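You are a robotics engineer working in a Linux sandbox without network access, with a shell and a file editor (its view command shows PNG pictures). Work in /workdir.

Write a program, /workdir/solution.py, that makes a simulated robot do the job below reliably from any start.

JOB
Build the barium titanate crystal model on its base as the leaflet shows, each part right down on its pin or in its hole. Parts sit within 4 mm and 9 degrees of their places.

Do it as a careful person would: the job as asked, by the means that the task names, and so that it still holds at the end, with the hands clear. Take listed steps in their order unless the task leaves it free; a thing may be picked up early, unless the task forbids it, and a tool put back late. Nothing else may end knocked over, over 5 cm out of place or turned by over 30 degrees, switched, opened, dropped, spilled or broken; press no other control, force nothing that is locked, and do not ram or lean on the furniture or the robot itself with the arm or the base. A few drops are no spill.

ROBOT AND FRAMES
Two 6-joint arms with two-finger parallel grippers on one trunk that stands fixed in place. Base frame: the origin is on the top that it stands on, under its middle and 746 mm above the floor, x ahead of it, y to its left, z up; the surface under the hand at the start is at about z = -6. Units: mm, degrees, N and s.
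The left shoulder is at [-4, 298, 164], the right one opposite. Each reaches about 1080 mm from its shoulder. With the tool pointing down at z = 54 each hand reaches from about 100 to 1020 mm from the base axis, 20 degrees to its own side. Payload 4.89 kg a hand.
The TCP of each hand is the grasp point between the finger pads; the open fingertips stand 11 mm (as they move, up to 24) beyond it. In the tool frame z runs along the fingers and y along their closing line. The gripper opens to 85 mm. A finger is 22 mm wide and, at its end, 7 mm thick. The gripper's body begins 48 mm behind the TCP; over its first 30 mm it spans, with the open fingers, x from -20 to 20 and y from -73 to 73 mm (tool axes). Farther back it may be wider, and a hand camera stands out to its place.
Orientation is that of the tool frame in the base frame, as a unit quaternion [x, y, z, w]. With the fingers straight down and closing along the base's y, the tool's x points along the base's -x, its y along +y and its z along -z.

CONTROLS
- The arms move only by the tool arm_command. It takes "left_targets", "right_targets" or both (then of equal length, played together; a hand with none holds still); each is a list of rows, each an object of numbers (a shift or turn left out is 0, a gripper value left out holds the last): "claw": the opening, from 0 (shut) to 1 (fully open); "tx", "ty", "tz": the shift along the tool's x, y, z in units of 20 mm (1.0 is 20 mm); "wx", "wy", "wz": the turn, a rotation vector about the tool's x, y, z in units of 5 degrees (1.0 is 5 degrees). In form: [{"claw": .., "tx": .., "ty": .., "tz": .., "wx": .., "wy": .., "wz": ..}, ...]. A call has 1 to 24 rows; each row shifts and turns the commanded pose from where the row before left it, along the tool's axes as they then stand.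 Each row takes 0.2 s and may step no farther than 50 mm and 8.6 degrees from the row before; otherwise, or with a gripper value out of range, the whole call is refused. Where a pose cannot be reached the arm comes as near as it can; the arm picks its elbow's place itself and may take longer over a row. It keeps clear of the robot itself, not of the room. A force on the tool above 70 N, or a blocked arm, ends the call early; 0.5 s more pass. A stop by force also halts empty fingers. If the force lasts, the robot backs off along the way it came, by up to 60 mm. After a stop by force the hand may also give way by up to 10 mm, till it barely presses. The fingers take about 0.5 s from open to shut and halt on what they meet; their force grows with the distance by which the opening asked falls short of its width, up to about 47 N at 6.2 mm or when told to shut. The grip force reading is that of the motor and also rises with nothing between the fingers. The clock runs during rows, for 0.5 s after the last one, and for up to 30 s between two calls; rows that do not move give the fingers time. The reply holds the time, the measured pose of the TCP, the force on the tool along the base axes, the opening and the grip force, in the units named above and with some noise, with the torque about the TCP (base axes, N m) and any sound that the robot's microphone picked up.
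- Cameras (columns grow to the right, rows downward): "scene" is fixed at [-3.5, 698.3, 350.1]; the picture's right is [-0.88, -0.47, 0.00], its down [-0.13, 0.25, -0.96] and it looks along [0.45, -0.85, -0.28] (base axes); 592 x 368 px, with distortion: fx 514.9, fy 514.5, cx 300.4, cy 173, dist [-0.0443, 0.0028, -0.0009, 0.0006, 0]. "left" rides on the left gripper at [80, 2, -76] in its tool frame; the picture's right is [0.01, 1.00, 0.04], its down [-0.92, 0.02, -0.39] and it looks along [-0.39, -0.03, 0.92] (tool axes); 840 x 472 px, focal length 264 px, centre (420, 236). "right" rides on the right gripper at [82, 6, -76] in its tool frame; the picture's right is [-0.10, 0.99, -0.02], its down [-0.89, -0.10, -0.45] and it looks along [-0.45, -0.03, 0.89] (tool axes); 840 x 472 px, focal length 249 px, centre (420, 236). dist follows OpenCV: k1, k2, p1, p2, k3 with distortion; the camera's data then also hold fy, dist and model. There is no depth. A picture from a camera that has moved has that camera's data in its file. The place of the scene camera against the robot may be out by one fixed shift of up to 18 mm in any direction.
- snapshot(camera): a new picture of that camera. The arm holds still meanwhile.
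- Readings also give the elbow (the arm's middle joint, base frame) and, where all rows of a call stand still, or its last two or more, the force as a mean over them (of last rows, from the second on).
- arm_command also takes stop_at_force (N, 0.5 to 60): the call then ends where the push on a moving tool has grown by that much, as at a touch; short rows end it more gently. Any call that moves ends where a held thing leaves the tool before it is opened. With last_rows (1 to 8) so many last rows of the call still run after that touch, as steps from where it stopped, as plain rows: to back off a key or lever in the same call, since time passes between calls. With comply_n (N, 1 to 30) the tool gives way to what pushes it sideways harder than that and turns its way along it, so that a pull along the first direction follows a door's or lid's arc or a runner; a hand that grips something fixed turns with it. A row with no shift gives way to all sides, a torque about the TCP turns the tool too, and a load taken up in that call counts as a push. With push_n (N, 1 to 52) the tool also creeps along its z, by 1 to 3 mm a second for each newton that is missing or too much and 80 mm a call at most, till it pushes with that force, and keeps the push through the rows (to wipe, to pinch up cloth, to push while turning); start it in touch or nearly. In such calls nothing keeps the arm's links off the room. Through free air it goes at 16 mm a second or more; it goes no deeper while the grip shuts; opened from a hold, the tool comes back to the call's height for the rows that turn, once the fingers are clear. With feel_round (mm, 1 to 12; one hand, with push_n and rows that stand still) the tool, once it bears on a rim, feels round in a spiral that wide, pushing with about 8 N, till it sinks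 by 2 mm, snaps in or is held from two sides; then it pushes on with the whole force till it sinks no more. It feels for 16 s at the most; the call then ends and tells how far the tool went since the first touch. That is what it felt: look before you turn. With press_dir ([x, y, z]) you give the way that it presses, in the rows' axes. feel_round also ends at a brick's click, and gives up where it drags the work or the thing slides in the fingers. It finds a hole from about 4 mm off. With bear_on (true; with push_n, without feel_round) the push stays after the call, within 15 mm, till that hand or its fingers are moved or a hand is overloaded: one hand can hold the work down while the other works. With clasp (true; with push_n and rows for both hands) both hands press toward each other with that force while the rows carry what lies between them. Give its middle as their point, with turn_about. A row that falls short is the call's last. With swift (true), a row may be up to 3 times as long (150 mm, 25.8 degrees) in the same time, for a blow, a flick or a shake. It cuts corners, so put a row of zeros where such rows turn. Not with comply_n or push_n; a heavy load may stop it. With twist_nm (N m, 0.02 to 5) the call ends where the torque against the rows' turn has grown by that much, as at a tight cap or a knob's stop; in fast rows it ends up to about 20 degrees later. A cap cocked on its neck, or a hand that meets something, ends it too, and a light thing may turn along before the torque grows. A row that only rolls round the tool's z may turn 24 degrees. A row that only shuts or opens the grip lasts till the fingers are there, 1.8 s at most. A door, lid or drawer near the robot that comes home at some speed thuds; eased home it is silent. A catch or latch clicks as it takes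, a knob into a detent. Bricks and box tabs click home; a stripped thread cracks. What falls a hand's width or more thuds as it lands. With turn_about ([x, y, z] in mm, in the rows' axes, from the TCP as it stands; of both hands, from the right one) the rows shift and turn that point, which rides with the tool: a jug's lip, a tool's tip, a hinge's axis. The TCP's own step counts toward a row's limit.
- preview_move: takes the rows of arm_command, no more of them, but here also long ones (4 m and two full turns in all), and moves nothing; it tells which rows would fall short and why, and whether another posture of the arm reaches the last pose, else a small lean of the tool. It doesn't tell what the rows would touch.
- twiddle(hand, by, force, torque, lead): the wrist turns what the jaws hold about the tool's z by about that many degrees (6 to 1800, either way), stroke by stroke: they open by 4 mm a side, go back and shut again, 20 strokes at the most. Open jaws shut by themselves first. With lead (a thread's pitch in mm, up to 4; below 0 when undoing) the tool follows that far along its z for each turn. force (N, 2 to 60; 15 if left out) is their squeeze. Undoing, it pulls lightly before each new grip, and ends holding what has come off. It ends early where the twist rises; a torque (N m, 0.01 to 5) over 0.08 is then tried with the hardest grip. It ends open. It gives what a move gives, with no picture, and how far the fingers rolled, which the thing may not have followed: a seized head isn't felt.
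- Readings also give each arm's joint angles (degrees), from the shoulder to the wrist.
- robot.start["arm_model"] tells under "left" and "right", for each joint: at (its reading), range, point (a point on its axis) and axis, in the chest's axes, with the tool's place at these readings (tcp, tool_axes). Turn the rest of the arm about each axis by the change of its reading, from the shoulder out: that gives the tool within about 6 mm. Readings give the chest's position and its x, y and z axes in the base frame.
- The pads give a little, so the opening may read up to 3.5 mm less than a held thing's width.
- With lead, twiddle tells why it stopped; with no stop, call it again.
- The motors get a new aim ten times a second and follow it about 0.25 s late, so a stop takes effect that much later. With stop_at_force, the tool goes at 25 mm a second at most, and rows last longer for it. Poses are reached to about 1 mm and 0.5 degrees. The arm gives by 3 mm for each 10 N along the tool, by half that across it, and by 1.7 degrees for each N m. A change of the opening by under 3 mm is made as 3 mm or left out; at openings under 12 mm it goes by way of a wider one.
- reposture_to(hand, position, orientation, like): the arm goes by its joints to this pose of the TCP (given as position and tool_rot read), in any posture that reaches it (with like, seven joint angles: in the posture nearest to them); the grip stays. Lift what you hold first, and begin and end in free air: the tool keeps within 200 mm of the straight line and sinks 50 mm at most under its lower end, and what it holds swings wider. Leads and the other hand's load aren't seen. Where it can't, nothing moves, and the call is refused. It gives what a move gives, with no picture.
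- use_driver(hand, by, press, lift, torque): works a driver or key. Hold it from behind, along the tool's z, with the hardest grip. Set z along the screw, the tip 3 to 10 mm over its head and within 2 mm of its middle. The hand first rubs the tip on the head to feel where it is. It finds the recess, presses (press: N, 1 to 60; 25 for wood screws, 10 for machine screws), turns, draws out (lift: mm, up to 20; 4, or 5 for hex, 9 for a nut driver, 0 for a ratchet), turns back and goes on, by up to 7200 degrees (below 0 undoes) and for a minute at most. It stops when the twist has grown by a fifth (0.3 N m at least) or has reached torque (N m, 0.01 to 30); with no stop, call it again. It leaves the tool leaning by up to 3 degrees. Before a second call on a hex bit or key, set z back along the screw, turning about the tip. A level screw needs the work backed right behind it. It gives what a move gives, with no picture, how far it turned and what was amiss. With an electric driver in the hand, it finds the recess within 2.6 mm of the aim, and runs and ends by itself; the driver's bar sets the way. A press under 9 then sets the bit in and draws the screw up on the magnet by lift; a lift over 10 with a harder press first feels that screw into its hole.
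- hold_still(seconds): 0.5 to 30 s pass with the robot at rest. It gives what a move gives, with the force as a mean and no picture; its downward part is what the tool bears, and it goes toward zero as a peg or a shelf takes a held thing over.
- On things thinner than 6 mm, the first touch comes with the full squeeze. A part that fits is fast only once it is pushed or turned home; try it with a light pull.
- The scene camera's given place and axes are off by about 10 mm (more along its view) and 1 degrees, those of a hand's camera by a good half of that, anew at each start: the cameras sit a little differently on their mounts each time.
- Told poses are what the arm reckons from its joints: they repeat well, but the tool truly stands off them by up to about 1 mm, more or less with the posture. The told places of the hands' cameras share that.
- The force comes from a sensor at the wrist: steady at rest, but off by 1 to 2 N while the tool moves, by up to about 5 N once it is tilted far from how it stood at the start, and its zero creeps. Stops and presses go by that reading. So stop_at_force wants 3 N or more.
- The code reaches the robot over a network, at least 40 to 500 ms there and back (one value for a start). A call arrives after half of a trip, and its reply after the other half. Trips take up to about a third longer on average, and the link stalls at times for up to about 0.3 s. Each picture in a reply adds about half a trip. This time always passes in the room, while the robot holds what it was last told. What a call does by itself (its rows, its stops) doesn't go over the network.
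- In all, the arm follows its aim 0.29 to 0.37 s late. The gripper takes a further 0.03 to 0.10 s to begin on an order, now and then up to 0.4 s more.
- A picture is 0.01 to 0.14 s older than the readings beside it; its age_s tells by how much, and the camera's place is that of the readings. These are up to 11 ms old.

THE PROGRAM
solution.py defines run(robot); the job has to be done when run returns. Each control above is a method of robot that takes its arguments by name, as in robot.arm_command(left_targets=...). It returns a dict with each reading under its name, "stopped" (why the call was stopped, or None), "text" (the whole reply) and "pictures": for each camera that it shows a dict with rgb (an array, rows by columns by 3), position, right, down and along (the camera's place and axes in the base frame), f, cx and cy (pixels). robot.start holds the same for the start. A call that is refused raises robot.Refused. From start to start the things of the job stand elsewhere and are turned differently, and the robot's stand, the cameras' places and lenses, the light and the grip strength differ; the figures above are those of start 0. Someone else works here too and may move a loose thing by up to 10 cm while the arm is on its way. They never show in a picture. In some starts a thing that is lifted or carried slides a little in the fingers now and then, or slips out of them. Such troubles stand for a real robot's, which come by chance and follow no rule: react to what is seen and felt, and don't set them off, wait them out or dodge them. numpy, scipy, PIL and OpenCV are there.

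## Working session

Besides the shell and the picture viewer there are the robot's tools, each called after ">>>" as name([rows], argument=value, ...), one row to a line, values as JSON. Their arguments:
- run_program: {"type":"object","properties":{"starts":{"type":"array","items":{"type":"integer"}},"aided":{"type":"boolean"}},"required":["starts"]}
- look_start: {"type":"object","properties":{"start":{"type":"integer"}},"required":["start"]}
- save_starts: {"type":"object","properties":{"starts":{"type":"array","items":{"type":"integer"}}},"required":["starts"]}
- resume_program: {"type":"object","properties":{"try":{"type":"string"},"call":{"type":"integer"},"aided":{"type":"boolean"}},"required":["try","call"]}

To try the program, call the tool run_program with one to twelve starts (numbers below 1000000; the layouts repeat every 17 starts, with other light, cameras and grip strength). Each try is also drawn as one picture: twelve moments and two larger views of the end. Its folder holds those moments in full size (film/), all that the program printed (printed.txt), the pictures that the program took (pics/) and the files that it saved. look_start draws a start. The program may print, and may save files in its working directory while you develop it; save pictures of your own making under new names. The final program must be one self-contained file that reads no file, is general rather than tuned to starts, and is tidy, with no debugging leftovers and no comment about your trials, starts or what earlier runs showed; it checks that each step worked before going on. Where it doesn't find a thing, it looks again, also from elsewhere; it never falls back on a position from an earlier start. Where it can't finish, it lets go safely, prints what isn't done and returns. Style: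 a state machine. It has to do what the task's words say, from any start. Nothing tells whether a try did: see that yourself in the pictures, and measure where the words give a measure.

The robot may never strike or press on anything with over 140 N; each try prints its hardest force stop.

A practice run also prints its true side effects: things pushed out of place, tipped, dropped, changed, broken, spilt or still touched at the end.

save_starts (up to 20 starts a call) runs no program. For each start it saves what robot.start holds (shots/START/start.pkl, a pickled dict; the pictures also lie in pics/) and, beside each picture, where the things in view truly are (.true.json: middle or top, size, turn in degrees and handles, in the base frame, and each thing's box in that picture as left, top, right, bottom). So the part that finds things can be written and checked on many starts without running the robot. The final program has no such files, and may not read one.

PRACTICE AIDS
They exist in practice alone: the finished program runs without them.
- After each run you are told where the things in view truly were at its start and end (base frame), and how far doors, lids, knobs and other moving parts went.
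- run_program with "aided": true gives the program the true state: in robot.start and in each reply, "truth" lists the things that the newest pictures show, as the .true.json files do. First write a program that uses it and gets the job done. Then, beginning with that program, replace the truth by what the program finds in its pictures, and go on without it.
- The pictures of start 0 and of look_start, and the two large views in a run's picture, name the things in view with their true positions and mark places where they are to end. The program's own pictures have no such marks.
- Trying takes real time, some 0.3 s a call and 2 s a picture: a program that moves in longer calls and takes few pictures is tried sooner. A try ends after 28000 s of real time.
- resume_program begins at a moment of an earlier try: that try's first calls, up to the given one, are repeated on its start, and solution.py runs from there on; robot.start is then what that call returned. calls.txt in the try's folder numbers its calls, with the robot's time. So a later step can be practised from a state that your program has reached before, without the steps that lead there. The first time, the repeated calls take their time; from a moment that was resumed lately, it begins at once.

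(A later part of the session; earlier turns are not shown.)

```bash
cd /workdir && cat dev/src/10_geom.py dev/src/20_view.py dev/src/30_solids.py
```

```text
import heapq
from collections import Counter, namedtuple
from copy import copy
from dataclasses import dataclass, replace
from enum import Enum, auto
from functools import lru_cache
from itertools import chain, islice, product

import cv2
import numpy as np
from scipy.ndimage import gaussian_filter1d
from scipy.optimize import least_squares
from scipy.spatial.transform import Rotation

UP = np.array([0.0, 0.0, 1.0])


# ---------------------------------------------------------------- geometry

def norm(v):
    return np.linalg.norm(v, axis=-1)


def unit(v):
    v = np.asarray(v, float)
    return v / np.maximum(norm(v)[..., None], 1e-9)


def turn(rotvec):
    """Rotation matrix of a rotation vector in degrees."""
    return Rotation.from_rotvec(rotvec, degrees=True).as_matrix()


def rotvec_of(matrix):
    return Rotation.from_matrix(matrix).as_rotvec(degrees=True)


def heading(degrees):
    a = np.radians(degrees)
    return np.stack([np.cos(a), np.sin(a), np.zeros_like(a)], -1)


def bearing(v):
    return np.degrees(np.arctan2(v[1], v[0]))


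def wrap(degrees, period=360.0):
    return (degrees + period / 2) % period - period / 2


def angle_between(a, b):
    return np.degrees(np.arctan2(norm(np.cross(a, b)), np.dot(a, b)))


def swing(a, b):
    """The least rotation that takes direction a to direction b."""
    return turn(unit(np.cross(a, b)) * angle_between(a, b))


def across(axis):
    """Two unit vectors square to an axis and to each other."""
    first = unit(np.cross(axis, [0.28, 0.94, 0.19]))
    return first, np.cross(axis, first)


def tool_axes(yaw, pitch=0.0):
    """Tool pointing down; at yaw 0 its camera is on the robot's side, and pitch raises the camera."""
    return turn([0, 0, yaw]) @ np.diag([-1.0, 1.0, -1.0]) @ turn([0, pitch, 0])


def tool_yaw(axes):
    return wrap(bearing(axes[:, 1]) - 90.0)


def upright(axis):
    """Axes whose z is the given direction."""
    return np.stack([*across(axis), axis], 1)


def directions(bearings, elevations):
    """Unit vectors for every pair of a bearing and an elevation."""
    rise = np.radians(np.atleast_1d(elevations))[:, None, None]
    return (np.cos(rise) * heading(np.atleast_1d(bearings)) + np.sin(rise) * UP).reshape(-1, 3)


def summits(image, spacing, least):
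    """Row and column of each local maximum above some height, the highest first."""
    image = image.astype(np.float32)
    places = np.argwhere((image == cv2.dilate(image, np.ones((spacing, spacing), np.uint8))) & (image > least))
    return places[np.argsort(-image[tuple(places.T)])]


def peak(scores, margin=1):
    """Sub-sample place and height of the greatest value in each row."""
    i = scores[:, margin:-margin].argmax(1) + margin
    rows = np.arange(len(i))
    before, top, after = scores[rows, i - 1], scores[rows, i], scores[rows, i + 1]
    return i + np.clip((before - after) / np.minimum(2 * (before - 2 * top + after), -1e-9), -1, 1), top


# ---------------------------------------------------------------- pictures

def brightness(rgb):
    return rgb @ np.array([0.299, 0.587, 0.114], np.float32)


def whiteness(rgb):
    return rgb.min(-1)


def greenness(rgb):
    return (rgb[..., 1] - np.maximum(rgb[..., 0], rgb[..., 2])) / (rgb[..., 1] + 12)


def redness(rgb):
    return (rgb[..., 0] - np.maximum(rgb[..., 1], rgb[..., 2])) / (rgb[..., 0] + 12)


def blueness(rgb):
    return (rgb[..., 2] - np.maximum(rgb[..., 0], 0.75 * rgb[..., 1])) / (rgb[..., 2] + 12)


def warmth(rgb):
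    return (rgb[..., 0] - rgb[..., 2]) / (rgb[..., 0] + 12)


def steeliness(rgb):
    return np.clip((0.2 - np.maximum(warmth(rgb), 3 * (rgb[..., 1] - rgb[..., ::2].mean(-1)) / (rgb[..., 1] + 12)))
                   / 0.1, 0, 1)


def woodiness(rgb):
    return np.clip(np.minimum(warmth(rgb) - 0.04, 0.5 - redness(rgb)) / 0.1, 0, 1)


def unhidden(eye, points, solids):
    """Which points have none of the solids between them and an eye."""
    seen, ranges, rays = np.ones(len(points), bool), norm(eye - points), unit(eye - points)
    steps = np.r_[0.7:10:0.7, 10:330:2.5]
    for solid in solids:
        centre, radius = solid.bounds()
        along = ((centre - points) * rays).sum(1)
        near = np.flatnonzero(seen & (norm(centre - points) ** 2 - along ** 2 < radius ** 2) & (along > -radius))
        if len(near):
            ray, step = np.nonzero((abs(steps - along[near, None]) < radius) & (steps < ranges[near, None] - 50))
            blocked = solid.distance(points[near[ray]] + steps[step, None] * rays[near[ray]]) < -0.25
            seen[near[ray[blocked]]] = False
    return seen


class Mount:
    """How a hand camera really sits against its told place, and the gains that undo its colour cast."""

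    def __init__(self):
        self.set(np.zeros(6))
        self.gains = np.ones(3, np.float32)

    def set(self, error):
        self.error = np.array(error, float)
        self.shift, self.rotation = self.error[:3], turn(self.error[3:])


class View:
    """One picture of a hand camera with its corrected place, and the robot's bodies as they then stood."""

    def __init__(self, picture, mount, bodies=()):
        self.raw = np.asarray(picture["rgb"], np.float32)
        self.told_axes = np.array([picture["right"], picture["down"], picture["along"]], float)
        self.told_eye = np.array(picture["position"], float)
        self.focal = picture["f"]
        self.middle = np.array([picture["cx"], picture["cy"]]) - 0.5
        self.size = np.array(self.raw.shape[1::-1])
        self.mount = mount
        self.bodies = list(bodies)
        self.offset = np.zeros(3)
        self.balance()

    def balance(self):
        self.rgb = self.raw * self.mount.gains
        smooth = cv2.GaussianBlur(np.log(self.rgb + 25), (0, 0), 0.8)
        self.slopes = [cv2.Sobel(smooth, cv2.CV_32F, *order, scale=0.125) for order in ((1, 0), (0, 1))]

    @property
    def eye(self):
        return self.told_eye + self.mount.shift @ self.told_axes + self.offset

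    @property
    def axes(self):
        return self.mount.rotation @ self.told_axes

    def project(self, points):
        local = (points - self.eye) @ self.axes.T
        return local[..., :2] / np.maximum(local[..., 2:], 1e-3) * self.focal + self.middle

    def inside(self, pixels, margin=4):
        return ((pixels > margin) & (pixels < self.size - 1 - margin)).all(-1)

    def sample(self, pixels, image=None):
        image = self.rgb if image is None else image
        flat = np.clip(pixels, -9, 9999).astype(np.float32).reshape(-1, 2)
        grid = np.pad(flat, ((0, 1024 - len(flat) % 1024), (0, 0))).reshape(-1, 1024, 2)
        values = cv2.remap(image, grid, None, cv2.INTER_LINEAR, borderMode=cv2.BORDER_REPLICATE)
        return values.reshape(-1, *image.shape[2:])[:len(flat)].reshape(pixels.shape[:-1] + image.shape[2:])

    def colours(self, points):
        return self.sample(self.project(points))

    def sees(self, points, solids):
        """Which points lie in the picture with neither the solids nor the robot before them."""
        seen = self.inside(self.project(points))
        seen[seen] = unhidden(self.eye, points[seen], [*solids, *self.bodies])
        return seen

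    def normals(self, points, tangents, outward):
        """Pixels of points on an outline, and the outline's outward normals in the picture."""
        pixels = self.project(points)
        normals = unit(self.project(points + 0.1 * tangents) - pixels)[..., ::-1] * [1, -1]
        side = ((self.project(points + 0.1 * outward) - pixels) * normals).sum(-1)
        return pixels, normals * np.where(side < 0, -1, 1)[..., None]

    def edginess(self, pixels, normals):
        """From -1 to 1: how much the picture changes across an outline rather than along it."""
        du, dv = (self.sample(pixels, slope) for slope in self.slopes)
        nu, nv = normals[..., :1].astype(np.float32), normals[..., 1:].astype(np.float32)
        return np.tanh((norm(du * nu + dv * nv) - 2 * norm(dv * nu - du * nv)) / 0.06) * self.inside(pixels, 1)

    def edges(self, pixels, normals, reach, shade=None):
        """The edge within reach along each normal, where shade falls or, with no shade, any colour changes.

        Gives the offsets in pixels and weights from 0 to 1."""
        offsets = np.arange(-reach - 3, reach + 3.01, 0.25)
        aside = np.arange(-1, 2)[:, None] * (normals[:, ::-1] * [1, -1])[:, None, None]
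        rgb = self.sample(pixels[:, None, None] + offsets[:, None, None] * normals[:, None, None] + aside).mean(2)
        if shade is None:
            fall = norm(gaussian_filter1d(rgb, 3, axis=1, order=1)) / 6
        else:
            fall = -gaussian_filter1d(shade(rgb), 3, axis=1, order=1) / (2.5 if shade is brightness else 0.008)
        place, steepness = peak(fall, 12)
        offset = offsets[0] + 0.25 * place
        return offset, np.clip(1.25 * steepness - 0.25, 0, 1) * (abs(offset) < reach - 0.2)


# ---------------------------------------------------------------- the kit

# The kit's measures in mm at scale 1; its scale is measured on the base.
HALF_CELL, HALF_PLATE, HALF_BASE, BASE_HEIGHT = 60.0, 92.0, 100.0, 21.0
TRAY_HEIGHT, BORE, CHAMFER, CHAMFER_DEPTH = 10.0, 3.2, 4.2, 1.6


@dataclass(frozen=True)
class Kind:
    """A kind of part. Heights run along its axis from its lowest point."""
    name: str
    length: float
    grip_height: float
    grip_width: float
    bite: float             # how far the fingertips reach past the grip
    shafts: tuple = ()      # (from, to, radius)
    ball: tuple = None      # (height, radius)
    shade: object = None    # the measure of the ball's colour
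    flank: float = None     # where its bare shaft is gripped when it lies
    drilled: bool = False
    reversible: bool = True


GREEN = Kind("green ball", 34.0, 17.0, 36.0, 10.5, ball=(17.0, 18.0), shade=greenness, drilled=True)
RED = Kind("drilled red ball", 27.2, 13.6, 30.0, 8.5, ball=(13.6, 15.0), shade=redness, drilled=True)
STALK = Kind("stalked red ball", 90.0, 75.0, 30.0, 14.0, ((0, 12, 2.9), (12, 14, 6.5), (14, 61, 5)),
             ball=(75.0, 15.0), shade=redness, reversible=False)
CENTRE = Kind("blue centre ball", 118.0, 104.4, 13.0, 22.0,
              ((0, 12.6, 2.9), (12.6, 14.6, 6.5), (14.6, 103.4, 5), (103.4, 105.4, 6.5), (105.4, 118, 2.9)),
              ball=(59.0, 12.0), shade=blueness, flank=86.0)
ROD = Kind("corner rod", 113.0, 96.0, 13.0, 22.0,
           ((0, 16, 2.9), (16, 18, 6.5), (18, 95, 5), (95, 97, 6.5), (97, 113, 2.9)), flank=76.0)
FRAME = Kind("square frame", 5.0, 2.5, 5.0, 9.0)

# The leaflet's steps in their order: the part, its lowest point on the base, and how far it slides to get there.
Seat = namedtuple("Seat", "kind place entry")
CORNERS = [(x, y) for x in (HALF_CELL, -HALF_CELL) for y in (HALF_CELL, -HALF_CELL)]
SIDES = [(HALF_CELL, 0), (0, HALF_CELL), (0, -HALF_CELL), (-HALF_CELL, 0)]
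SEATS = [Seat(RED, (0, 0, 3.4), 12.0),
         *(Seat(GREEN, (*corner, 0.0), 14.5) for corner in CORNERS),
         *(Seat(STALK, (*side, 2.0), 12.0) for side in SIDES),
         Seat(CENTRE, (0, 0, 18.0), 12.6),
         Seat(RED, (0, 0, 123.4), 12.6),
         *(Seat(ROD, (*corner, 18.0), 16.0) for corner in CORNERS),
         Seat(FRAME, (0, 0, 115.0), 16.0),
         *(Seat(GREEN, (*corner, 120.0), 11.0) for corner in CORNERS)]

Outline = namedtuple("Outline", "points tangents outward shade")


def box_distance(offsets, half):
    beyond = abs(offsets) - half
    return norm(np.maximum(beyond, 0)) + np.minimum(beyond.max(-1), 0)


def cylinder_distance(radial, height, low, high, radius):
    return box_distance(np.stack([radial, height - (low + high) / 2], -1), [radius, (high - low) / 2])


def circle(centre, axis, radius, count, shade=None, inward=False):
    first, second = across(axis)
    angles = np.linspace(0, 2 * np.pi, count, endpoint=False)[:, None]
    outward = np.cos(angles) * first + np.sin(angles) * second
    return Outline(centre + radius * outward, np.cross(axis, outward), -outward if inward else outward, shade)


def straight(start, tangent, lengths, outward, shade=None):
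    points = start + np.asarray(lengths)[:, None] * tangent
    return Outline(points, np.broadcast_to(tangent, points.shape), np.broadcast_to(outward, points.shape), shade)


def joined(outlines):
    return Outline(*(np.concatenate([line[i] for line in outlines]) for i in range(3)), outlines[0].shade)


class Solid:
    """A rigid thing with a pose. Subclasses give its signed distance in its own axes and its outlines."""
    middle, radius = np.zeros(3), 1e4

    def __init__(self, origin, axes, scale=1.0):
        self.origin, self.axes, self.scale = np.array(origin, float), np.array(axes, float), scale

    @property
    def axis(self):
        return self.axes[:, 2]

    def at(self, local):
        return self.origin + self.scale * np.asarray(local, float) @ self.axes.T

    def local(self, points):
        return (points - self.origin) @ self.axes / self.scale

    def bounds(self):
        return self.at(self.middle), self.radius * self.scale

    def distance(self, points):
        return self.own_distance(self.local(points)) * self.scale

    def moved(self, shift, rotation=np.eye(3), pivot=None):
        """A copy, turned about the pivot and then shifted."""
        pivot = self.origin if pivot is None else pivot
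        other = copy(self)
        other.origin, other.axes = pivot + rotation @ (self.origin - pivot) + shift, rotation @ self.axes
        return other

    def carried(self, old, new):
        """A copy that has gone along with something from its old pose to its new one."""
        return self.moved(new.origin - old.origin, new.axes @ old.axes.T, old.origin)

    def sides(self):
        """Outward direction and tangent of each of the four sides."""
        x, y = self.axes[:, 0], self.axes[:, 1]
        return (x, y), (y, -x), (-x, -y), (-y, x)


class Box(Solid):
    def __init__(self, origin, axes, half):
        super().__init__(origin, axes)
        self.half = np.array(half, float)
        self.radius = norm(self.half)

    def own_distance(self, local):
        return box_distance(local, self.half)


class Base(Solid):
    """The model's base; its origin is the middle of the white plate."""
    HALF, radius = np.full(2, HALF_BASE), 145.0

    @property
    def table(self):
        return self.origin[2] - BASE_HEIGHT * self.scale

    def own_distance(self, local):
        folded, height = abs(local[..., :2]), local[..., 2]
        pins = np.minimum(norm(folded), norm(folded - HALF_CELL))
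        sockets = np.minimum(norm(folded - [HALF_CELL, 0]), norm(folded - [0, HALF_CELL]))
        board = box_distance(local + UP * BASE_HEIGHT / 2, [HALF_BASE, HALF_BASE, BASE_HEIGHT / 2])
        return np.minimum.reduce([board, cylinder_distance(pins, height, 0, 15, 3),
                                  cylinder_distance(sockets, height, 0, 14, 8)])

    def outlines(self, eye):
        lines = []
        for out, along in self.sides():
            for offset, lengths, dark_side in ((HALF_CELL - 2, np.r_[-50:-13:6, 14:51:6], out),
                                               (HALF_CELL + 2, np.r_[-50:-13:6, 14:51:6], -out),
                                               (HALF_PLATE, np.r_[-84:85:8], out)):
                lines.append(straight(self.origin + self.scale * offset * out, along, self.scale * lengths,
                                      dark_side, brightness))
        return [joined(lines)]


class Part(Solid):
    """A ball or rod of the kit, round about its z axis."""

    def __init__(self, kind, origin, axes, scale):
        super().__init__(origin, axes, scale)
        self.kind = kind
        self.middle, self.radius = UP * kind.length / 2, kind.length / 2 + 3

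    def level(self, height):
        return self.at(UP * height)

    @property
    def centre(self):
        return self.at(self.middle)

    @property
    def tilt(self):
        return angle_between(self.axis, UP)

    @property
    def stands(self):
        return self.tilt < 10

    def feet(self):
        """The points that go onto pins or into holes."""
        return self.origin[None]

    def reversed(self):
        return self.moved(0, turn(180 * self.axes[:, 0]), self.centre)

    def own_distance(self, local):
        radial, height = norm(local[..., :2]), local[..., 2]
        distances = [cylinder_distance(radial, height, *shaft) for shaft in self.kind.shafts]
        if self.kind.ball:
            ball = np.hypot(radial, height - self.kind.ball[0]) - self.kind.ball[1]
            distances.append(np.maximum(ball, 6 - radial) if self.kind.drilled else ball)
        return np.minimum.reduce(distances)

    def cloud(self):
        """Spheres that fill the part: centres and radii."""
        beads = [(h, radius) for low, high, radius in self.kind.shafts for h in np.arange(low + 1, high, 5)]
        heights, radii = np.array(beads + ([self.kind.ball] if self.kind.ball else [])).T
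        return self.at(heights[:, None] * UP), radii * self.scale

    def bore(self, eye):
        """The outline of the dark bore, as far as the chamfer's rim lets it show."""
        end = self.axis * np.sign((eye - self.centre) @ self.axis)
        mouth = self.centre + self.kind.length / 2 * self.scale * end
        rim = circle(CHAMFER_DEPTH * ((eye - mouth) / ((eye - mouth) @ end) - end), end, BORE, 16, brightness, True)
        shown = unit(rim.points) * np.minimum(norm(rim.points), CHAMFER)[:, None]
        return rim._replace(points=mouth + self.scale * shown)

    def outlines(self, eye):
        kind, scale, lines = self.kind, self.scale, []
        if kind.ball:
            centre, radius = self.level(kind.ball[0]), kind.ball[1] * scale
            sine, toward = radius / norm(eye - centre), unit(eye - centre)
            rim = circle(centre + radius * sine * toward, toward, radius * np.sqrt(1 - sine ** 2), 48, kind.shade)
            whole = abs((rim.points - centre) @ self.axis) < 0.9 * radius
            lines.append(Outline(*(values[whole] for values in rim[:3]), rim.shade))
            if kind.drilled and abs(toward @ self.axis) > 0.6:
                lines.append(self.bore(eye))
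        side, metal = unit(np.cross(self.axis, eye - self.origin)), []
        for low, high, radius in kind.shafts:
            if high - low < 3:
                for height, sign in ((low, -1), (high, 1)):
                    rim = circle(self.level(height), self.axis, radius * scale, 20)
                    rays = eye - rim.points
                    outer = (rays * rim.outward).sum(1) * sign * (rays @ self.axis) < 0
                    metal.append(Outline(*(values[outer] for values in rim[:3]), None))
            else:
                lengths = scale * np.arange(low + 1.5, high - 1, 2.5 if radius > 4 else 1.5)
                metal += [straight(self.origin + radius * scale * out, self.axis, lengths, out) for out in (side, -side)]
        return lines + ([joined(metal)] if metal else [])


class Frame(Part):
    """The square frame; its origin is the middle of its underside."""
    HALF_BAR, RING, HOLE = 2.5, 8.0, 4.5

    def __init__(self, origin, axes, scale):
        super().__init__(FRAME, origin, axes, scale)
        self.radius = 96.0

    def own_distance(self, local):
        folded = abs(local[..., :2])
        from_ring = norm(folded - HALF_CELL)
        flat = np.minimum(abs(box_distance(folded, HALF_CELL)) - self.HALF_BAR, from_ring - self.RING)
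        beyond = np.stack([np.maximum(flat, self.HOLE - from_ring),
                           abs(local[..., 2] - FRAME.length / 2) - FRAME.length / 2], -1)
        return norm(np.maximum(beyond, 0)) + np.minimum(beyond.max(-1), 0)

    def feet(self):
        return np.array([self.origin + HALF_CELL * self.scale * (out + along) for out, along in self.sides()])

    def cloud(self):
        lengths = np.arange(-HALF_CELL, HALF_CELL, 6)
        points = [self.centre + self.scale * (HALF_CELL * out + lengths[:, None] * along) for out, along in self.sides()]
        return np.concatenate(points), np.tile(np.where(lengths == -HALF_CELL, self.RING, 3.5), 4)

    def outlines(self, eye):
        lines, scale = [], self.scale
        for (out, along), ring in zip(self.sides(), self.feet()):
            for sign in (1, -1):
                start = self.origin + scale * (HALF_CELL + sign * self.HALF_BAR) * out
                lines.append(straight(start, along, scale * np.r_[-49:50:4.9], sign * out))
            lines.append(circle(ring, self.axis, self.RING * scale, 20))
        flat = joined(lines)
        from_above = (eye - self.origin) @ self.axis > 0
        upper = (((eye - flat.points) * flat.outward).sum(1) < 0) == from_above
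        points = flat.points + upper[:, None] * FRAME.length * scale * self.axis
        free = self.distance(flat.points + flat.outward + self.axis) > 0.5
        return [Outline(points[free], flat.tangents[free], flat.outward[free], None)]


class Tray(Solid):
    """A wooden tray; its origin is the middle of its top. Posts are (x, y, radius, height) on it."""
    HALF = np.array([114.1, 139.0])
    radius, posts, battens = 185.0, (), ()

    def own_distance(self, local):
        distances = [box_distance(local + UP * TRAY_HEIGHT / 2, [*self.HALF, TRAY_HEIGHT / 2])]
        distances += [box_distance(local - [0, y, 6.5], [75, 4, 6.5]) for y in self.battens]
        distances += [cylinder_distance(norm(local[..., :2] - [x, y]), local[..., 2], 0, height, radius)
                      for x, y, radius, height in self.posts]
        return np.minimum.reduce(distances)

    def outlines(self, eye):
        lines = []
        for i, (out, along) in enumerate(self.sides()):
            start = self.origin + self.scale * self.HALF[i % 2] * out
            if (eye - start) @ out > 0:
                start = start - UP * TRAY_HEIGHT * self.scale
            lines.append(straight(start, along, self.scale * self.HALF[1 - i % 2] * np.r_[-0.9:0.91:0.1], out, warmth))
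        return [joined(lines)]


class BallTray(Tray):
    posts = (*((x, y, 2.5, 11) for x in (-78, -6) for y in (-105, -35, 35, 105)),
             (72, -85, 2.5, 11), (72, 85, 2.5, 11), (72, 0, 9, 14))


class RodTray(Tray):
    posts = tuple((x, y, 9, height) for x in (-90, -30, 30, 90) for y, height in ((45, 17), (110, 14)))
    battens = (-97, -27)
```

```bash
cd /workdir && cat dev/src/35_gripper.py dev/src/40_fit.py dev/src/50_find.py
```

```text
# ---------------------------------------------------------------- the robot's shape

MAX_WIDTH, TOOL_LENGTH = 85.0, 242.0
SHOULDER_HEIGHT, UPPER_ARM, FOREARM, WRIST_ASIDE = 164.2, 425.0, 392.0, 134.0
CAMERA_PLACE = np.array([80.0, 0.0, -76.0])


def fingertip(width):
    """How far the fingertips stand beyond the TCP; they swing on links as they close."""
    return np.sqrt(57.5 ** 2 - (width / 2 - 5.7) ** 2) - 33.0


@lru_cache(maxsize=None)
def gripper_shape(width):
    """Boxes (low and high corners) of the gripper's +y half, and spheres that cover its whole surface."""
    gap, tip = width / 2, fingertip(width)
    pieces = (((-11, gap, tip - 38), (11, gap + 7.5, tip), 3.7, 0),
              ((-8, gap + 7, tip - 40), (8, gap + 14, tip - 5), 4.5, 0),
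              ((-19.5, gap + 1, tip - 56), (19.5, gap + 15, tip - 38), 7, 1),
              ((-14, gap + 10, tip - 62), (14, gap + 33, tip - 42), 8, 2),
              ((-20, 7, -60), (20, gap / 2 + 52, min(tip - 54, -44)), 12, 4),
              ((-20, 0, -100), (20, 73, -48), 14, 5),
              ((-38, 0, -200), (38, 40, -75), 16, 4),
              ((-58, 0, -180), (-28, 19, -83), 10, 3),
              ((38, 0, -118), (108, 26, -60), 14, 6))
    points, radii = [], []
    for low, high, spacing, radius in pieces:
        ticks = [np.linspace(a, b, int(np.ceil((b - a) / spacing)) + 1) for a, b in zip(low, high)]
        grid = np.stack(np.meshgrid(*ticks), -1).reshape(-1, 3)
        grid = grid[((grid == high) | ((grid == low) & (grid != 0))).any(1)]
        points += [grid, grid * [1, -1, 1]]
        radii.append(np.full(2 * len(grid), float(radius)))
    boxes = np.array([piece[:2] for piece in pieces], float)
    boxes[boxes[:, 0, 1] == 0, 0, 1] = -10
    return boxes, np.concatenate(points), np.concatenate(radii)


class Gripper(Solid):
    """A gripper with its camera; its origin is the TCP."""
    middle, radius = np.array([20.0, 0.0, -80.0]), 145.0

    def __init__(self, origin, axes, width):
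        super().__init__(origin, axes)
        self.width = float(np.clip(width, 0, MAX_WIDTH))
        self.boxes, self.points, self.radii = gripper_shape(round(2 * self.width) / 2)

    @property
    def wrist(self):
        return self.origin - TOOL_LENGTH * self.axis

    def opened(self, width):
        return Gripper(self.origin, self.axes, width)

    def own_distance(self, local):
        folded = np.stack([local[..., 0], abs(local[..., 1]), local[..., 2]], -1)
        return np.minimum.reduce([box_distance(folded - (low + high) / 2, (high - low) / 2) for low, high in self.boxes])

    def cloud(self):
        return self.at(self.points), self.radii


class Link:
    """A link of an arm, as a capsule."""

    def __init__(self, start, end, radius):
        self.start, self.end, self.radius = start, end, radius

    def bounds(self):
        return (self.start + self.end) / 2, norm(self.end - self.start) / 2 + self.radius

    def distance(self, points):
        span = self.end - self.start
        share = np.clip((points - self.start) @ span / (span @ span), 0, 1)
        return norm(points - self.start - share[..., None] * span) - self.radius

    def cloud(self):
        points = np.linspace(self.start, self.end, int(norm(self.end - self.start) / 20) + 2)
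        return points, np.full(len(points), self.radius + 6.0)


def clearance(bodies, solids, enough=40.0):
    """The least gap between some bodies and some solids, counted up to enough."""
    clouds = [body.cloud() for body in bodies]
    points, radii = (np.concatenate(values) for values in zip(*clouds))
    least = enough
    for solid in solids:
        centre, radius = solid.bounds()
        near = norm(points - centre) < radius + radii + max(least, 0)
        if near.any():
            least = min(least, (solid.distance(points[near]) - radii[near]).min())
    return least


def clear(bodies, solids, gap):
    return clearance(bodies, solids, gap + 1) > gap


# ---------------------------------------------------------------- fitting things to pictures

Fit = namedtuple("Fit", "thing support count")
SURE = 0.47  # the support from which a thing counts as seen


def measure_outlines(thing, view, solids, reach, sharp):
    """The visible outline points of a thing with their normals, the offsets of the edges found, and weights."""
    found = []
    for line in thing.outlines(view.eye):
        seen = view.sees(line.points, [thing, *solids])
        if seen.any():
            pixels, normals = view.normals(*(values[seen] for values in line[:3]))
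            shade = None if sharp and line.shade is not brightness else line.shade
            found.append((line.points[seen], normals, *view.edges(pixels, normals, reach, shade)))
    return [np.concatenate(values) for values in zip(*found)]


def fit(thing, views, solids, doubt, pivot=None, axes=np.eye(3), reaches=(6, 3, 2), motion=np.zeros(6)):
    """Move a thing until its outlines lie on the edges in the views.

    doubt: how far it may be off, in mm along the given axes and in degrees about them at the pivot.
    The support is the share of its visible outline that was found."""
    pivot = thing.origin if pivot is None else pivot
    stiffness = 1 / np.maximum(doubt, 1e-3) ** 2
    fitted = thing.moved(axes @ motion[:3], turn(axes @ motion[3:]), pivot)
    for reach in reaches:
        rows = []
        for view in views:
            found = measure_outlines(fitted, view, solids, reach, sharp=reach < 3)
            if found:
                points, normals, offsets, weights = found
                pixels = view.project(points)
                by_shift = np.stack([((view.project(points + 0.01 * axis) - pixels) * normals).sum(1) / 0.01
                                     for axis in axes.T], 1)
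                by_turn = np.radians(np.cross((points - pivot) @ axes - motion[:3], by_shift))
                rows.append(np.c_[by_shift, by_turn, offsets, weights])
        if not rows:
            return Fit(thing, 0.0, 0)
        rows = np.concatenate(rows)
        slopes, offsets, weights, step = rows[:, :6], rows[:, 6], rows[:, 7], np.zeros(6)
        for width in reach * np.array([1, 0.6, 0.4, 0.25, 0.2, 0.2]):
            trust = weights / (1 + ((offsets - slopes @ step) / width) ** 2)
            step = np.linalg.solve((slopes.T * trust) @ slopes + np.diag(stiffness),
                                   (slopes.T * trust) @ offsets - stiffness * motion)
        motion = motion + step
        fitted = thing.moved(axes @ motion[:3], turn(axes @ motion[3:]), pivot)
    return Fit(fitted, np.mean((abs(offsets - slopes @ step) < 0.9) & (weights > 0.05)), len(offsets))


def seek(thing, views, solids, doubt, pivot=None, axes=np.eye(3)):
    """Like fit, but first tries many poses within the doubt, so that thin outlines take the right edges."""
    pivot = thing.origin if pivot is None else pivot
    visible = []
    for view in views:
        line = joined(thing.outlines(view.eye))
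        seen = view.sees(line.points, [thing, *solids])
        visible.append((view, line.points[seen] - pivot, view.normals(*(values[seen] for values in line[:3]))[1]))
    random, best, spread = np.random.default_rng(0), np.zeros((1, 6)), np.array(doubt, float)
    for _ in range(4):
        motions = np.r_[best, best[random.integers(len(best), size=250)] + spread * random.normal(size=(250, 6))]
        shifts, rotations = motions[:, :3] @ axes.T, turn(motions[:, 3:] @ axes.T)
        scores = sum(view.edginess(view.project(pivot + shifts[:, None] + arms @ rotations.transpose(0, 2, 1)),
                                   normals).clip(0).sum(1) for view, arms, normals in visible)
        scores = scores - 0.5 * ((motions / np.maximum(doubt, 1e-3)) ** 2).sum(1)
        best, spread = motions[np.argsort(-scores)[:6]], spread / 2
    return fit(thing, views, solids, doubt, pivot, axes, (3, 2, 2), best[0])


def match_flat(views, centre, extent, step, yaws, shade, templates):
    """The best place for one of some flat templates near a centre: score, place, yaw and the template's index."""
    along, aside = (np.arange(-half, half + step / 2, step) for half in np.broadcast_to(extent, 2))
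    best = (-np.inf,)
    for yaw in yaws:
        grid = centre + along[:, None, None] * heading(yaw) + aside[:, None] * heading(yaw + 90)
        total, count = 0, 0
        for view in views:
            pixels = view.project(grid)
            seen = view.inside(pixels, 0)
            total, count = total + shade(view.sample(pixels)) * seen, count + seen
        image = (total / np.maximum(count, 1)).astype(np.float32)
        image[::2, ::2] += 0.05 * image.max()  # a faint pattern, so that blank areas match nothing
        for index, template in enumerate(templates):
            scores = cv2.matchTemplate(image, template.astype(np.float32), cv2.TM_CCOEFF_NORMED)
            i, j = np.unravel_index(scores.argmax(), scores.shape)
            if scores[i, j] > best[0]:
                best = (scores[i, j], grid[i + template.shape[0] // 2, j + template.shape[1] // 2], yaw, index)
    return best


def flat_grid(half, step):
    """Distances from the middle along both axes for the cells of a template."""
    ticks = [abs(np.arange(-int(h / step), int(h / step) + 1)) * step for h in half]
    return np.stack(np.meshgrid(*ticks, indexing="ij"), -1)


def find_base(views, centre, extent, scales):
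    """The base, roughly, by its white plate, dark square and sockets."""
    step, templates = 2.5, []
    for scale in scales:
        cells = flat_grid((HALF_BASE, HALF_BASE), step / scale)
        out, along = cells.max(-1), cells.min(-1)
        white = (out < HALF_PLATE) & (abs(out - HALF_CELL) > 2) & (np.hypot(out - HALF_CELL, along) > 9)
        templates.append(cv2.GaussianBlur(white.astype(np.float32), (0, 0), 0.8))
    score, place, yaw, index = match_flat(views, centre, extent, step, np.arange(-45, 45, 3.0),
                                          whiteness, templates)
    return Base(place, turn([0, 0, yaw]), scales[index]), score


def fit_base(base, view, solids, doubt=(5, 5, 2, 0, 0, 2)):
    """The base as one view shows it, searching ever more widely round its supposed pose."""
    for reaches in ((5, 3, 2), (14, 8, 4, 3, 2)):
        found = fit(base, [view], solids, doubt, reaches=reaches)
        if found.support > 0.75:
            return found
    rough, _ = find_base([view], base.origin, 220, base.scale * np.array([0.93, 1.0, 1.07]))
    spin = wrap(bearing(rough.axes[:, 0]) - bearing(base.axes[:, 0]), 90)
    again = fit(base.moved(rough.origin - base.origin, turn(spin * UP)), [view], solids, doubt, reaches=reaches)
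    return max(found, again, key=lambda each: each.support)


def calibrate(base, views):
    """Solve for a camera's mount together with the base's pose and scale. Gives the base as a Fit."""
    mount, found = views[0].mount, []
    for view in views:
        rough = fit_base(base, view, [], doubt=(20, 20, 20, 1, 1, 5))
        if rough.support > 0.6:
            points, normals, offsets, weights = measure_outlines(rough.thing, view, [], 2, sharp=True)
            found.append((view, rough.thing.local(points), normals, weights,
                          view.project(points) + offsets[:, None] * normals))
    if len(found) < 4:
        return Fit(base, 0.0, len(found))

    def posed(x):
        mount.set(x[5:])
        return Base(x[:3], turn([0, 0, x[3]]), x[4] / 100)

    def misfit(x):
        trial = posed(x)
        return np.concatenate([((view.project(trial.at(local)) - pixels) * normals).sum(1) * weights
                               for view, local, normals, weights, pixels in found])

    x = np.r_[base.origin, bearing(base.axes[:, 0]), 100 * base.scale, mount.error]
    for width in (5.0, 0.3):
        x = least_squares(misfit, x, loss="soft_l1", f_scale=width).x
    return Fit(posed(x), np.mean(abs(misfit(x)) < 0.7), len(found))


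def plate_gains(base, views):
    """Colour gains that make the base's white plate neutral."""
    spots = base.at([[x, y, 0] for x in (-76, -35, 25, 76) for y in (-76, -35, 25, 76)])
    rgb = np.concatenate([view.sample(view.project(spots), view.raw)[view.sees(spots, [])] for view in views])
    rgb = rgb[rgb.max(1) <= max(245, np.percentile(rgb.max(1), 20))]
    return np.median(rgb.mean(1, keepdims=True) / np.maximum(rgb, 1), 0).astype(np.float32)


# ---------------------------------------------------------------- finding loose parts

COLOUR_LEVELS = {greenness: (0.26, 0.19), redness: (0.45, 0.35), blueness: (0.2, 0.12)}


def patch_depths(view, shade, level):
    """For each pixel, how deep it lies in a patch of a colour; highlights and bores are filled in."""
    other = cv2.GaussianBlur(shade(view.rgb), (0, 0), 1.0) < level
    _, labels, stats, _ = cv2.connectedComponentsWithStats(other.astype(np.uint8), connectivity=4)
    patches = ~other | (stats[labels, cv2.CC_STAT_AREA] < 250)
    depths = cv2.distanceTransform(np.pad(patches, 1).astype(np.uint8), cv2.DIST_L2, 0)[1:-1, 1:-1]
    return cv2.GaussianBlur(depths, (0, 0), 1.0)


def ball_guesses(views, shade, radius, heights):
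    """Places where patches of a colour in several views agree with a ball's size, the best first."""
    guesses = []
    for level in COLOUR_LEVELS[shade]:
        depths = [patch_depths(view, shade, level) for view in views]
        for view, own in zip(views, depths):
            for row, column in summits(own, 9, 3.5)[:60]:
                ray = np.r_[[column, row] - view.middle, view.focal] @ view.axes
                places = view.eye + ray * ((heights - view.eye[2]) / min(ray[2], -1))[:, None]
                total, count = 0.0, 0
                for other, depth in zip(views, depths):
                    pixels = other.project(places)
                    size = other.sample(pixels, depth) * ((places - other.eye) @ other.axes[2]) / other.focal
                    seen = other.inside(pixels, 8)
                    total, count = total + seen * np.maximum(1 - abs(size / radius - 0.95), 0), count + seen
                scores = total / np.maximum(count, 2)
                guesses.append((scores.max(), places[scores.argmax()]))
    return [place for score, place in sorted(guesses, key=lambda guess: -guess[0]) if score > 0.45]


def coloured(ball, views, solids):
    """The share of a ball's visible face that shows its colour, and in how many views it can be seen."""
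    centre, radius, shade = ball.level(ball.kind.ball[0]), ball.kind.ball[1] * ball.scale, ball.kind.shade
    shares = []
    for view in views:
        toward = unit(view.eye - centre)
        face = circle(centre + 0.72 * radius * toward, toward, 0.72 * radius, 16).points
        seen = view.sees(face, solids)
        if seen.sum() > 7:
            shares.append(np.mean(shade(view.colours(face[seen])) > COLOUR_LEVELS[shade][1]))
    return np.mean(shares or [0]), len(shares)


def find_balls(views, kind, centre, extent, base, solids):
    """Plain spheres of a kind's size and colour near a centre that are none of the known solids."""
    radius, scale, table = kind.ball[1], base.scale, base.table
    sphere = replace(kind, length=2 * radius, ball=(radius, radius), shafts=(), drilled=False)
    tried = [part.level(part.kind.ball[0]) for part in solids if isinstance(part, Part) and part.kind.ball]
    balls = []
    for guess in ball_guesses(views, kind.shade, radius * scale, table + np.arange(radius - 4, 125, 2.0)):
        fresh = all(norm(guess - place) > 0.5 * radius for place in tried)
        if fresh and abs(guess - centre)[:2].max() < extent and clearance_of(guess, [*solids, *balls]) > 4:
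            tried.append(guess)
            found = fit(Part(sphere, guess - UP * radius * scale, np.eye(3), scale), views, [*solids, *balls],
                        [10, 10, 10, 0, 0, 0], reaches=(8, 5, 3, 2))
            share, count = coloured(found.thing, views, [*solids, *balls])
            if found.support > 0.45 and share > 0.55 and count > 1:
                if clearance_of(found.thing.centre, [*solids, *balls]) > 0.6 * radius:
                    balls.append(found.thing)
    return balls


def clearance_of(point, solids):
    return min([solid.distance(point) for solid in solids], default=np.inf)


def flanks(views, points, axes, radii):
    """From 0 to 1: how well both sides of a round shaft show at points on its axis."""
    total, count = 0.0, 0
    for view in views:
        aside = np.asarray(radii)[..., None] * unit(np.cross(axes, view.eye - points))
        pixels, normals = view.normals(points + aside, axes, aside)
        both = view.edginess(pixels, normals), view.edginess(view.project(points - aside), normals)
        total, count = total + np.minimum(*both).clip(0), count + view.inside(pixels)
    return total / np.maximum(count, 3)


def shaft_scores(kind, views, origins, axes, scale):
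    """From 0 to 1: how well a part's shaft and pins show, for many origins and axes at once."""
    heights, radii = np.array([(height, radius) for low, high, radius in kind.shafts
                               for height in np.arange(low + 4, high - 2, 13 if radius > 4 else 4)]).T
    axes = axes[..., None, :]
    return flanks(views, origins[..., None, :] + scale * heights[:, None] * axes, axes, scale * radii).mean(-1)


def outline_support(part, shafts, views, solids):
    """The share that shows of the outline of some pieces of a part's shaft."""
    pieces = Part(replace(part.kind, shafts=shafts, ball=None), part.origin, part.axes, part.scale)
    _, support, count = fit(pieces, views, [part, *solids], np.zeros(6), reaches=(2,))
    return support * min(count / 30, 1)


def with_shaft(ball, kind, views, table, solids):
    """The part of a kind whose shaft best fits on a ball, and the evidence for it. A ball that is aloft stands."""
    scale, height = ball.scale, kind.ball[0] * ball.scale

    def attempt(axis, doubt):
        part = seek(Part(kind, ball.centre - height * axis, upright(axis), scale), views, solids,
                    [0.5, 0.5, 0.5, doubt, doubt, 0], ball.centre, upright(axis)).thing
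        return part, outline_support(part, kind.shafts, views, solids)

    steepest = np.degrees(np.arcsin(np.clip((ball.centre[2] - table + 3) / height, 0, 1)))
    standing, support = attempt(UP, 1.0) if steepest == 90 else (None, 0.0)
    axes = np.concatenate([directions(np.arange(0, 360, 2 / max(np.cos(np.radians(rise)), 0.004)), rise)
                           for rise in np.arange(min(steepest, 84), -16, -2.0)])
    scores = shaft_scores(kind, views, ball.centre - height * axes, axes, scale)
    slanting = []
    for _ in range(4):
        axis = axes[scores.argmax()]
        slanting.append(attempt(axis, 2.5))
        scores[axes @ axis > 0.99] = -1
    best = max(slanting, key=lambda each: each[1])
    return (standing, 0.5 + support) if standing and best[1] < max(support + 0.15, SURE) else best


def with_bore(ball, kind, views, solids):
    """The drilled ball whose bore best fits the dark spots on a ball, and how dark they are, from 0 to 1."""
    radius = kind.ball[1] * ball.scale
    axes = np.concatenate([directions(np.arange(0, 360, 5 / max(np.cos(np.radians(rise)), 0.01)), rise)
                           for rise in np.arange(90, -1, -5.0)])
    total, weight = np.zeros(len(axes)), np.full(len(axes), 0.15)
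    for view in views:
        ends = axes * np.sign(axes @ (view.eye - ball.centre))[:, None]
        facing = (ends * unit(view.eye - ball.centre - radius * ends)).sum(1)
        facing = np.maximum(facing - 0.25, 0) * view.sees(ball.centre + radius * ends, solids)
        first, second = across(ends)
        around = np.stack([0.88 * ends + 0.47 * aside for aside in (first, second, -first, -second)])
        outer = np.sort(view.colours(ball.centre + radius * around).max(-1), 0)[1]
        inner = view.colours(ball.centre + 0.86 * radius * ends).max(-1)
        total, weight = total + facing * (1 - inner / (outer + 1)), weight + facing
    axis = axes[(total / weight).argmax()]
    part = Part(kind, ball.centre - kind.length / 2 * ball.scale * axis, upright(axis), ball.scale)
    return fit(part, views, solids, [1, 1, 1, 5, 5, 5], part.centre, reaches=(3, 2)).thing, (total / weight).max()


def standing_rods(views, ground, scale):
    """Guesses at corner rods that stand on a grid of points, the likeliest first."""
    scores = cv2.GaussianBlur(shaft_scores(ROD, views, ground + UP, UP, scale), (0, 0), 0.6)
    for cell in summits(scores, 9, 0.05)[:16]:
        yield Part(ROD, ground[tuple(cell)], np.eye(3), scale)


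def fallen_rods(views, ground, scale, solids):
    """Guesses at corner rods that lie or lean over a grid of points, from where a piece of steel shaft shows."""
    points = (ground.reshape(-1, 1, 3) + np.array([6, 11, 16, 21, 27, 34, 42])[:, None] * UP).reshape(-1, 3)
    points = points[np.mean([steeliness(view.colours(points)) for view in views], 0) > 0.45]
    scores = np.max([flanks(views, points, axis, 5 * scale) for axis in directions(np.arange(0, 180, 15), 0)], 0)
    points = points[np.argsort(-scores)[:2000]]
    points, guesses = points[np.min([solid.distance(points) for solid in solids], 0) > 2.5], []
    axes = directions(np.arange(0, 180, 3), np.arange(-52, 53, 4))[:, None]
    while len(points) and len(guesses) < 40:
        line = points[0] + np.arange(-30, 31, 10)[:, None] * axes
        axis = axes[flanks(views, line, axes, 5 * scale).mean(1).argmax(), 0]
        origins = points[0] - np.arange(18, 96, 2)[:, None] * scale * axis
        scores = shaft_scores(ROD, views, origins, axis, scale)
        guesses.append((scores.max(), Part(ROD, origins[scores.argmax()], upright(axis), scale)))
        points = points[norm(points - points[0]) > 12]
    note("fallen", *(f"{score:.2f}" for score, _ in sorted(guesses, key=lambda each: -each[0])[:8]))
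    yield from (rod for _, rod in sorted(guesses, key=lambda guess: -guess[0])[:8])


def find_frame(views, centre, extent, scale, solids):
    """The frame, lying about level near a centre, as a Fit."""
    step = 2.0
    cells = flat_grid((76, 76), step / scale)
    steel = Frame(np.zeros(3), np.eye(3), 1.0).distance(np.dstack([cells, np.full(cells.shape[:2], 2.0)])) < 0
    template = cv2.GaussianBlur(steel.astype(np.float32), (0, 0), 0.8)
    template -= cv2.GaussianBlur(template, (0, 0), 3.0)
    _, place, yaw, _ = match_flat(views, centre, extent, step, np.arange(-45, 45, 2.5),
                                  whiteness, [template])
    return seek(Frame(place - UP * FRAME.length * scale, turn(yaw * UP), scale), views, solids, [2, 2, 2, 1, 1, 1.5])


def part_of_ball(ball, kinds, views, table, solids):
    """The part of one of some kinds to which a ball belongs, if any."""
    likeliest, least = None, SURE
    for kind in kinds:
        if kind.shade is ball.kind.shade:
            if kind.drilled:
                part, evidence = with_bore(ball, kind, views, solids)
                evidence += 0.5 if kind is GREEN else 0.15
            else:
                part, evidence = with_shaft(ball, kind, views, table, solids)
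            note("evidence", kind.name, ball.centre, evidence)
            if evidence > least:
                likeliest, least = part, evidence
    return likeliest


def refind(part, views, solids):
    """A list of the part as it now lies, which is empty only if the views show that it has left its place."""
    found = seek(part, views, solids, [2, 2, 1, 2, 2, 1], part.centre)
    note("refind", part.kind.name, found.thing.centre - part.centre, found.support, found.count) if found.support < 0.6 else 0
    if found.support < SURE or found.count < 80:
        return [part] if found.support > 0.3 or found.count < 80 else []
    return [with_bore(found.thing, part.kind, views, solids)[0] if part.kind.drilled else found.thing]


def find_parts(views, centre, extent, scene):
    """The parts near a centre that the scene lacks."""
    scale, table, solids, balls, parts = scene.base.scale, scene.base.table, scene.things(), [], []
    on_tray = np.r_[centre[:2], table + TRAY_HEIGHT * scale]
    for kind in (GREEN, RED, CENTRE):
        if any(kind.shade is other.shade for other in scene.lacking()):
            balls += find_balls(views, kind, on_tray, extent, scene.base, [*solids, *scene.room[1:], *balls])
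    for ball in balls:
        others = [other for other in balls if other is not ball]
        parts += filter(None, [part_of_ball(ball, scene.lacking(parts), views, table, [*solids, *others])])
    if FRAME in scene.lacking(parts):
        found = find_frame(views, on_tray + 17 * scale * UP, extent + 60, scale, [*solids, *parts])
        note("frame", found.support, found.count)
        if found.support > SURE and found.count > 300:
            parts.append(found.thing)
    ticks = np.arange(-extent, extent, 1.7)
    ground = scene.ground(centre + ticks[:, None, None] * heading(0) + ticks[:, None] * heading(90))
    guesses = chain(standing_rods(views, ground, scale), fallen_rods(views, ground, scale, [*scene.obstacles(), *parts]))
    while ROD in scene.lacking(parts) and (guess := next(guesses, None)):
        if clear([guess], [*scene.obstacles(), *parts], -8):
            found = seek(guess, views, [*solids, *parts], [1.5, 1.5, 3, 1.5, 1.5, 0], guess.centre, guess.axes)
            pins = [outline_support(found.thing, shafts, views, [*solids, *parts]) for shafts in (ROD.shafts[:2], ROD.shafts[3:])]
            note("rod", found.thing.centre, found.thing.tilt, np.array(pins), found.support, found.count) if found.support > 0.35 else 0
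            if found.support > SURE and found.count > 120:
                parts.append(found.thing if found.thing.tilt < 90 else found.thing.reversed())
    return parts


# ---------------------------------------------------------------- finding what stands around

def find_tray(views, centre, extent, scale, solids):
    """The board of a tray near a centre, and how well it matches."""
    step = 4.0
    template = (flat_grid(Tray.HALF + 16, step / scale) < Tray.HALF).all(-1)
    score, place, yaw, _ = match_flat(views, centre, extent, step, np.arange(-90, 90, 3.0), woodiness, [template])
    rough = Tray(place, turn(yaw * UP), scale)
    return fit(rough, views, solids, [10, 10, 0, 0, 0, 3], reaches=(8, 4, 2.5, 2)).thing, score


def furnish(board, views, parts):
    """Which of the two trays a board is and which way round it lies, by where steel holders show on it."""
    def steel(tray):
        rims = np.concatenate([circle(tray.at([x, y, height + 0.3]), UP, 7.0, 8).points
                               for x, y, radius, height in tray.posts if radius > 5])
        shares = np.concatenate([steeliness(view.colours(rims[view.sees(rims, parts)])) for view in views])
        return shares.sum() / (len(shares) + 8)

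    return max((kind(board.origin, turn(spin * UP) @ board.axes, board.scale)
                for kind in (BallTray, RodTray) for spin in (0, 180)), key=steel)


def find_room(views, base):
    """Boxes for the table, the leaflet with all that is behind it, and whatever lies beyond the mat's sides."""
    ground, step = np.r_[base.origin[:2], base.table], 4.0
    room = [Box(ground - 50 * UP, np.eye(3), [2000, 2000, 50])]
    template = np.pad(np.ones((9, 95)), ((8, 0), (5, 5)))
    score, foot, yaw, _ = match_flat(views, ground + 200 * heading(0), (130, 340), step, np.arange(-24, 25, 2.0),
                                     whiteness, [template])
    if score > 0.5:
        lengths = np.arange(-300, 301, 4.0)
        line = foot + 12 * heading(yaw) + lengths[:, None] * heading(yaw + 90)
        paper = np.mean([whiteness(view.colours(line)) for view in views], 0)
        ends = lengths[np.flatnonzero(paper > 0.65 * np.median(paper[abs(lengths) < 150]))[[0, -1]]]
        sheet, half = turn(yaw * UP) @ turn([0, -63, 0]), np.ptp(ends) * np.array([0.37, 0.52, 0.05])
        note("leaflet", score, foot, yaw, ends)
        room.append(Box(foot + sheet @ [half[0], ends.mean(), -half[2]], sheet, half))
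        room.append(Box(foot + 390 * heading(yaw), turn(yaw * UP), [200, 2000, 1500]))
    for side, height, view in zip((90, -90), (350, 1500), views):
        ranges, edges = np.arange(400, 800, 2.0), []
        for yaw in np.arange(side - 12, side + 13):
            pixels = view.project(ground + ranges[:, None, None] * heading(yaw)
                                  + np.arange(-150, 100, 5)[:, None] * heading(yaw - side))
            rgb = view.sample(pixels)
            mat = np.where(view.inside(pixels), (rgb[..., 1] - rgb[..., 0]) / (rgb[..., 1] + 12), 0.1)
            fall = -gaussian_filter1d(mat.clip(0, 0.2).mean(1), 2, order=1)
            edges.append((fall.max(), ranges[fall.argmax()], yaw))
        fall, distance, yaw = max(edges)
        note("wall", fall, distance, yaw)
        if fall > 0.01:
            room.append(Box(ground + (distance + 195) * heading(yaw), turn(yaw * UP), [200, 2000, height]))
    return room
```

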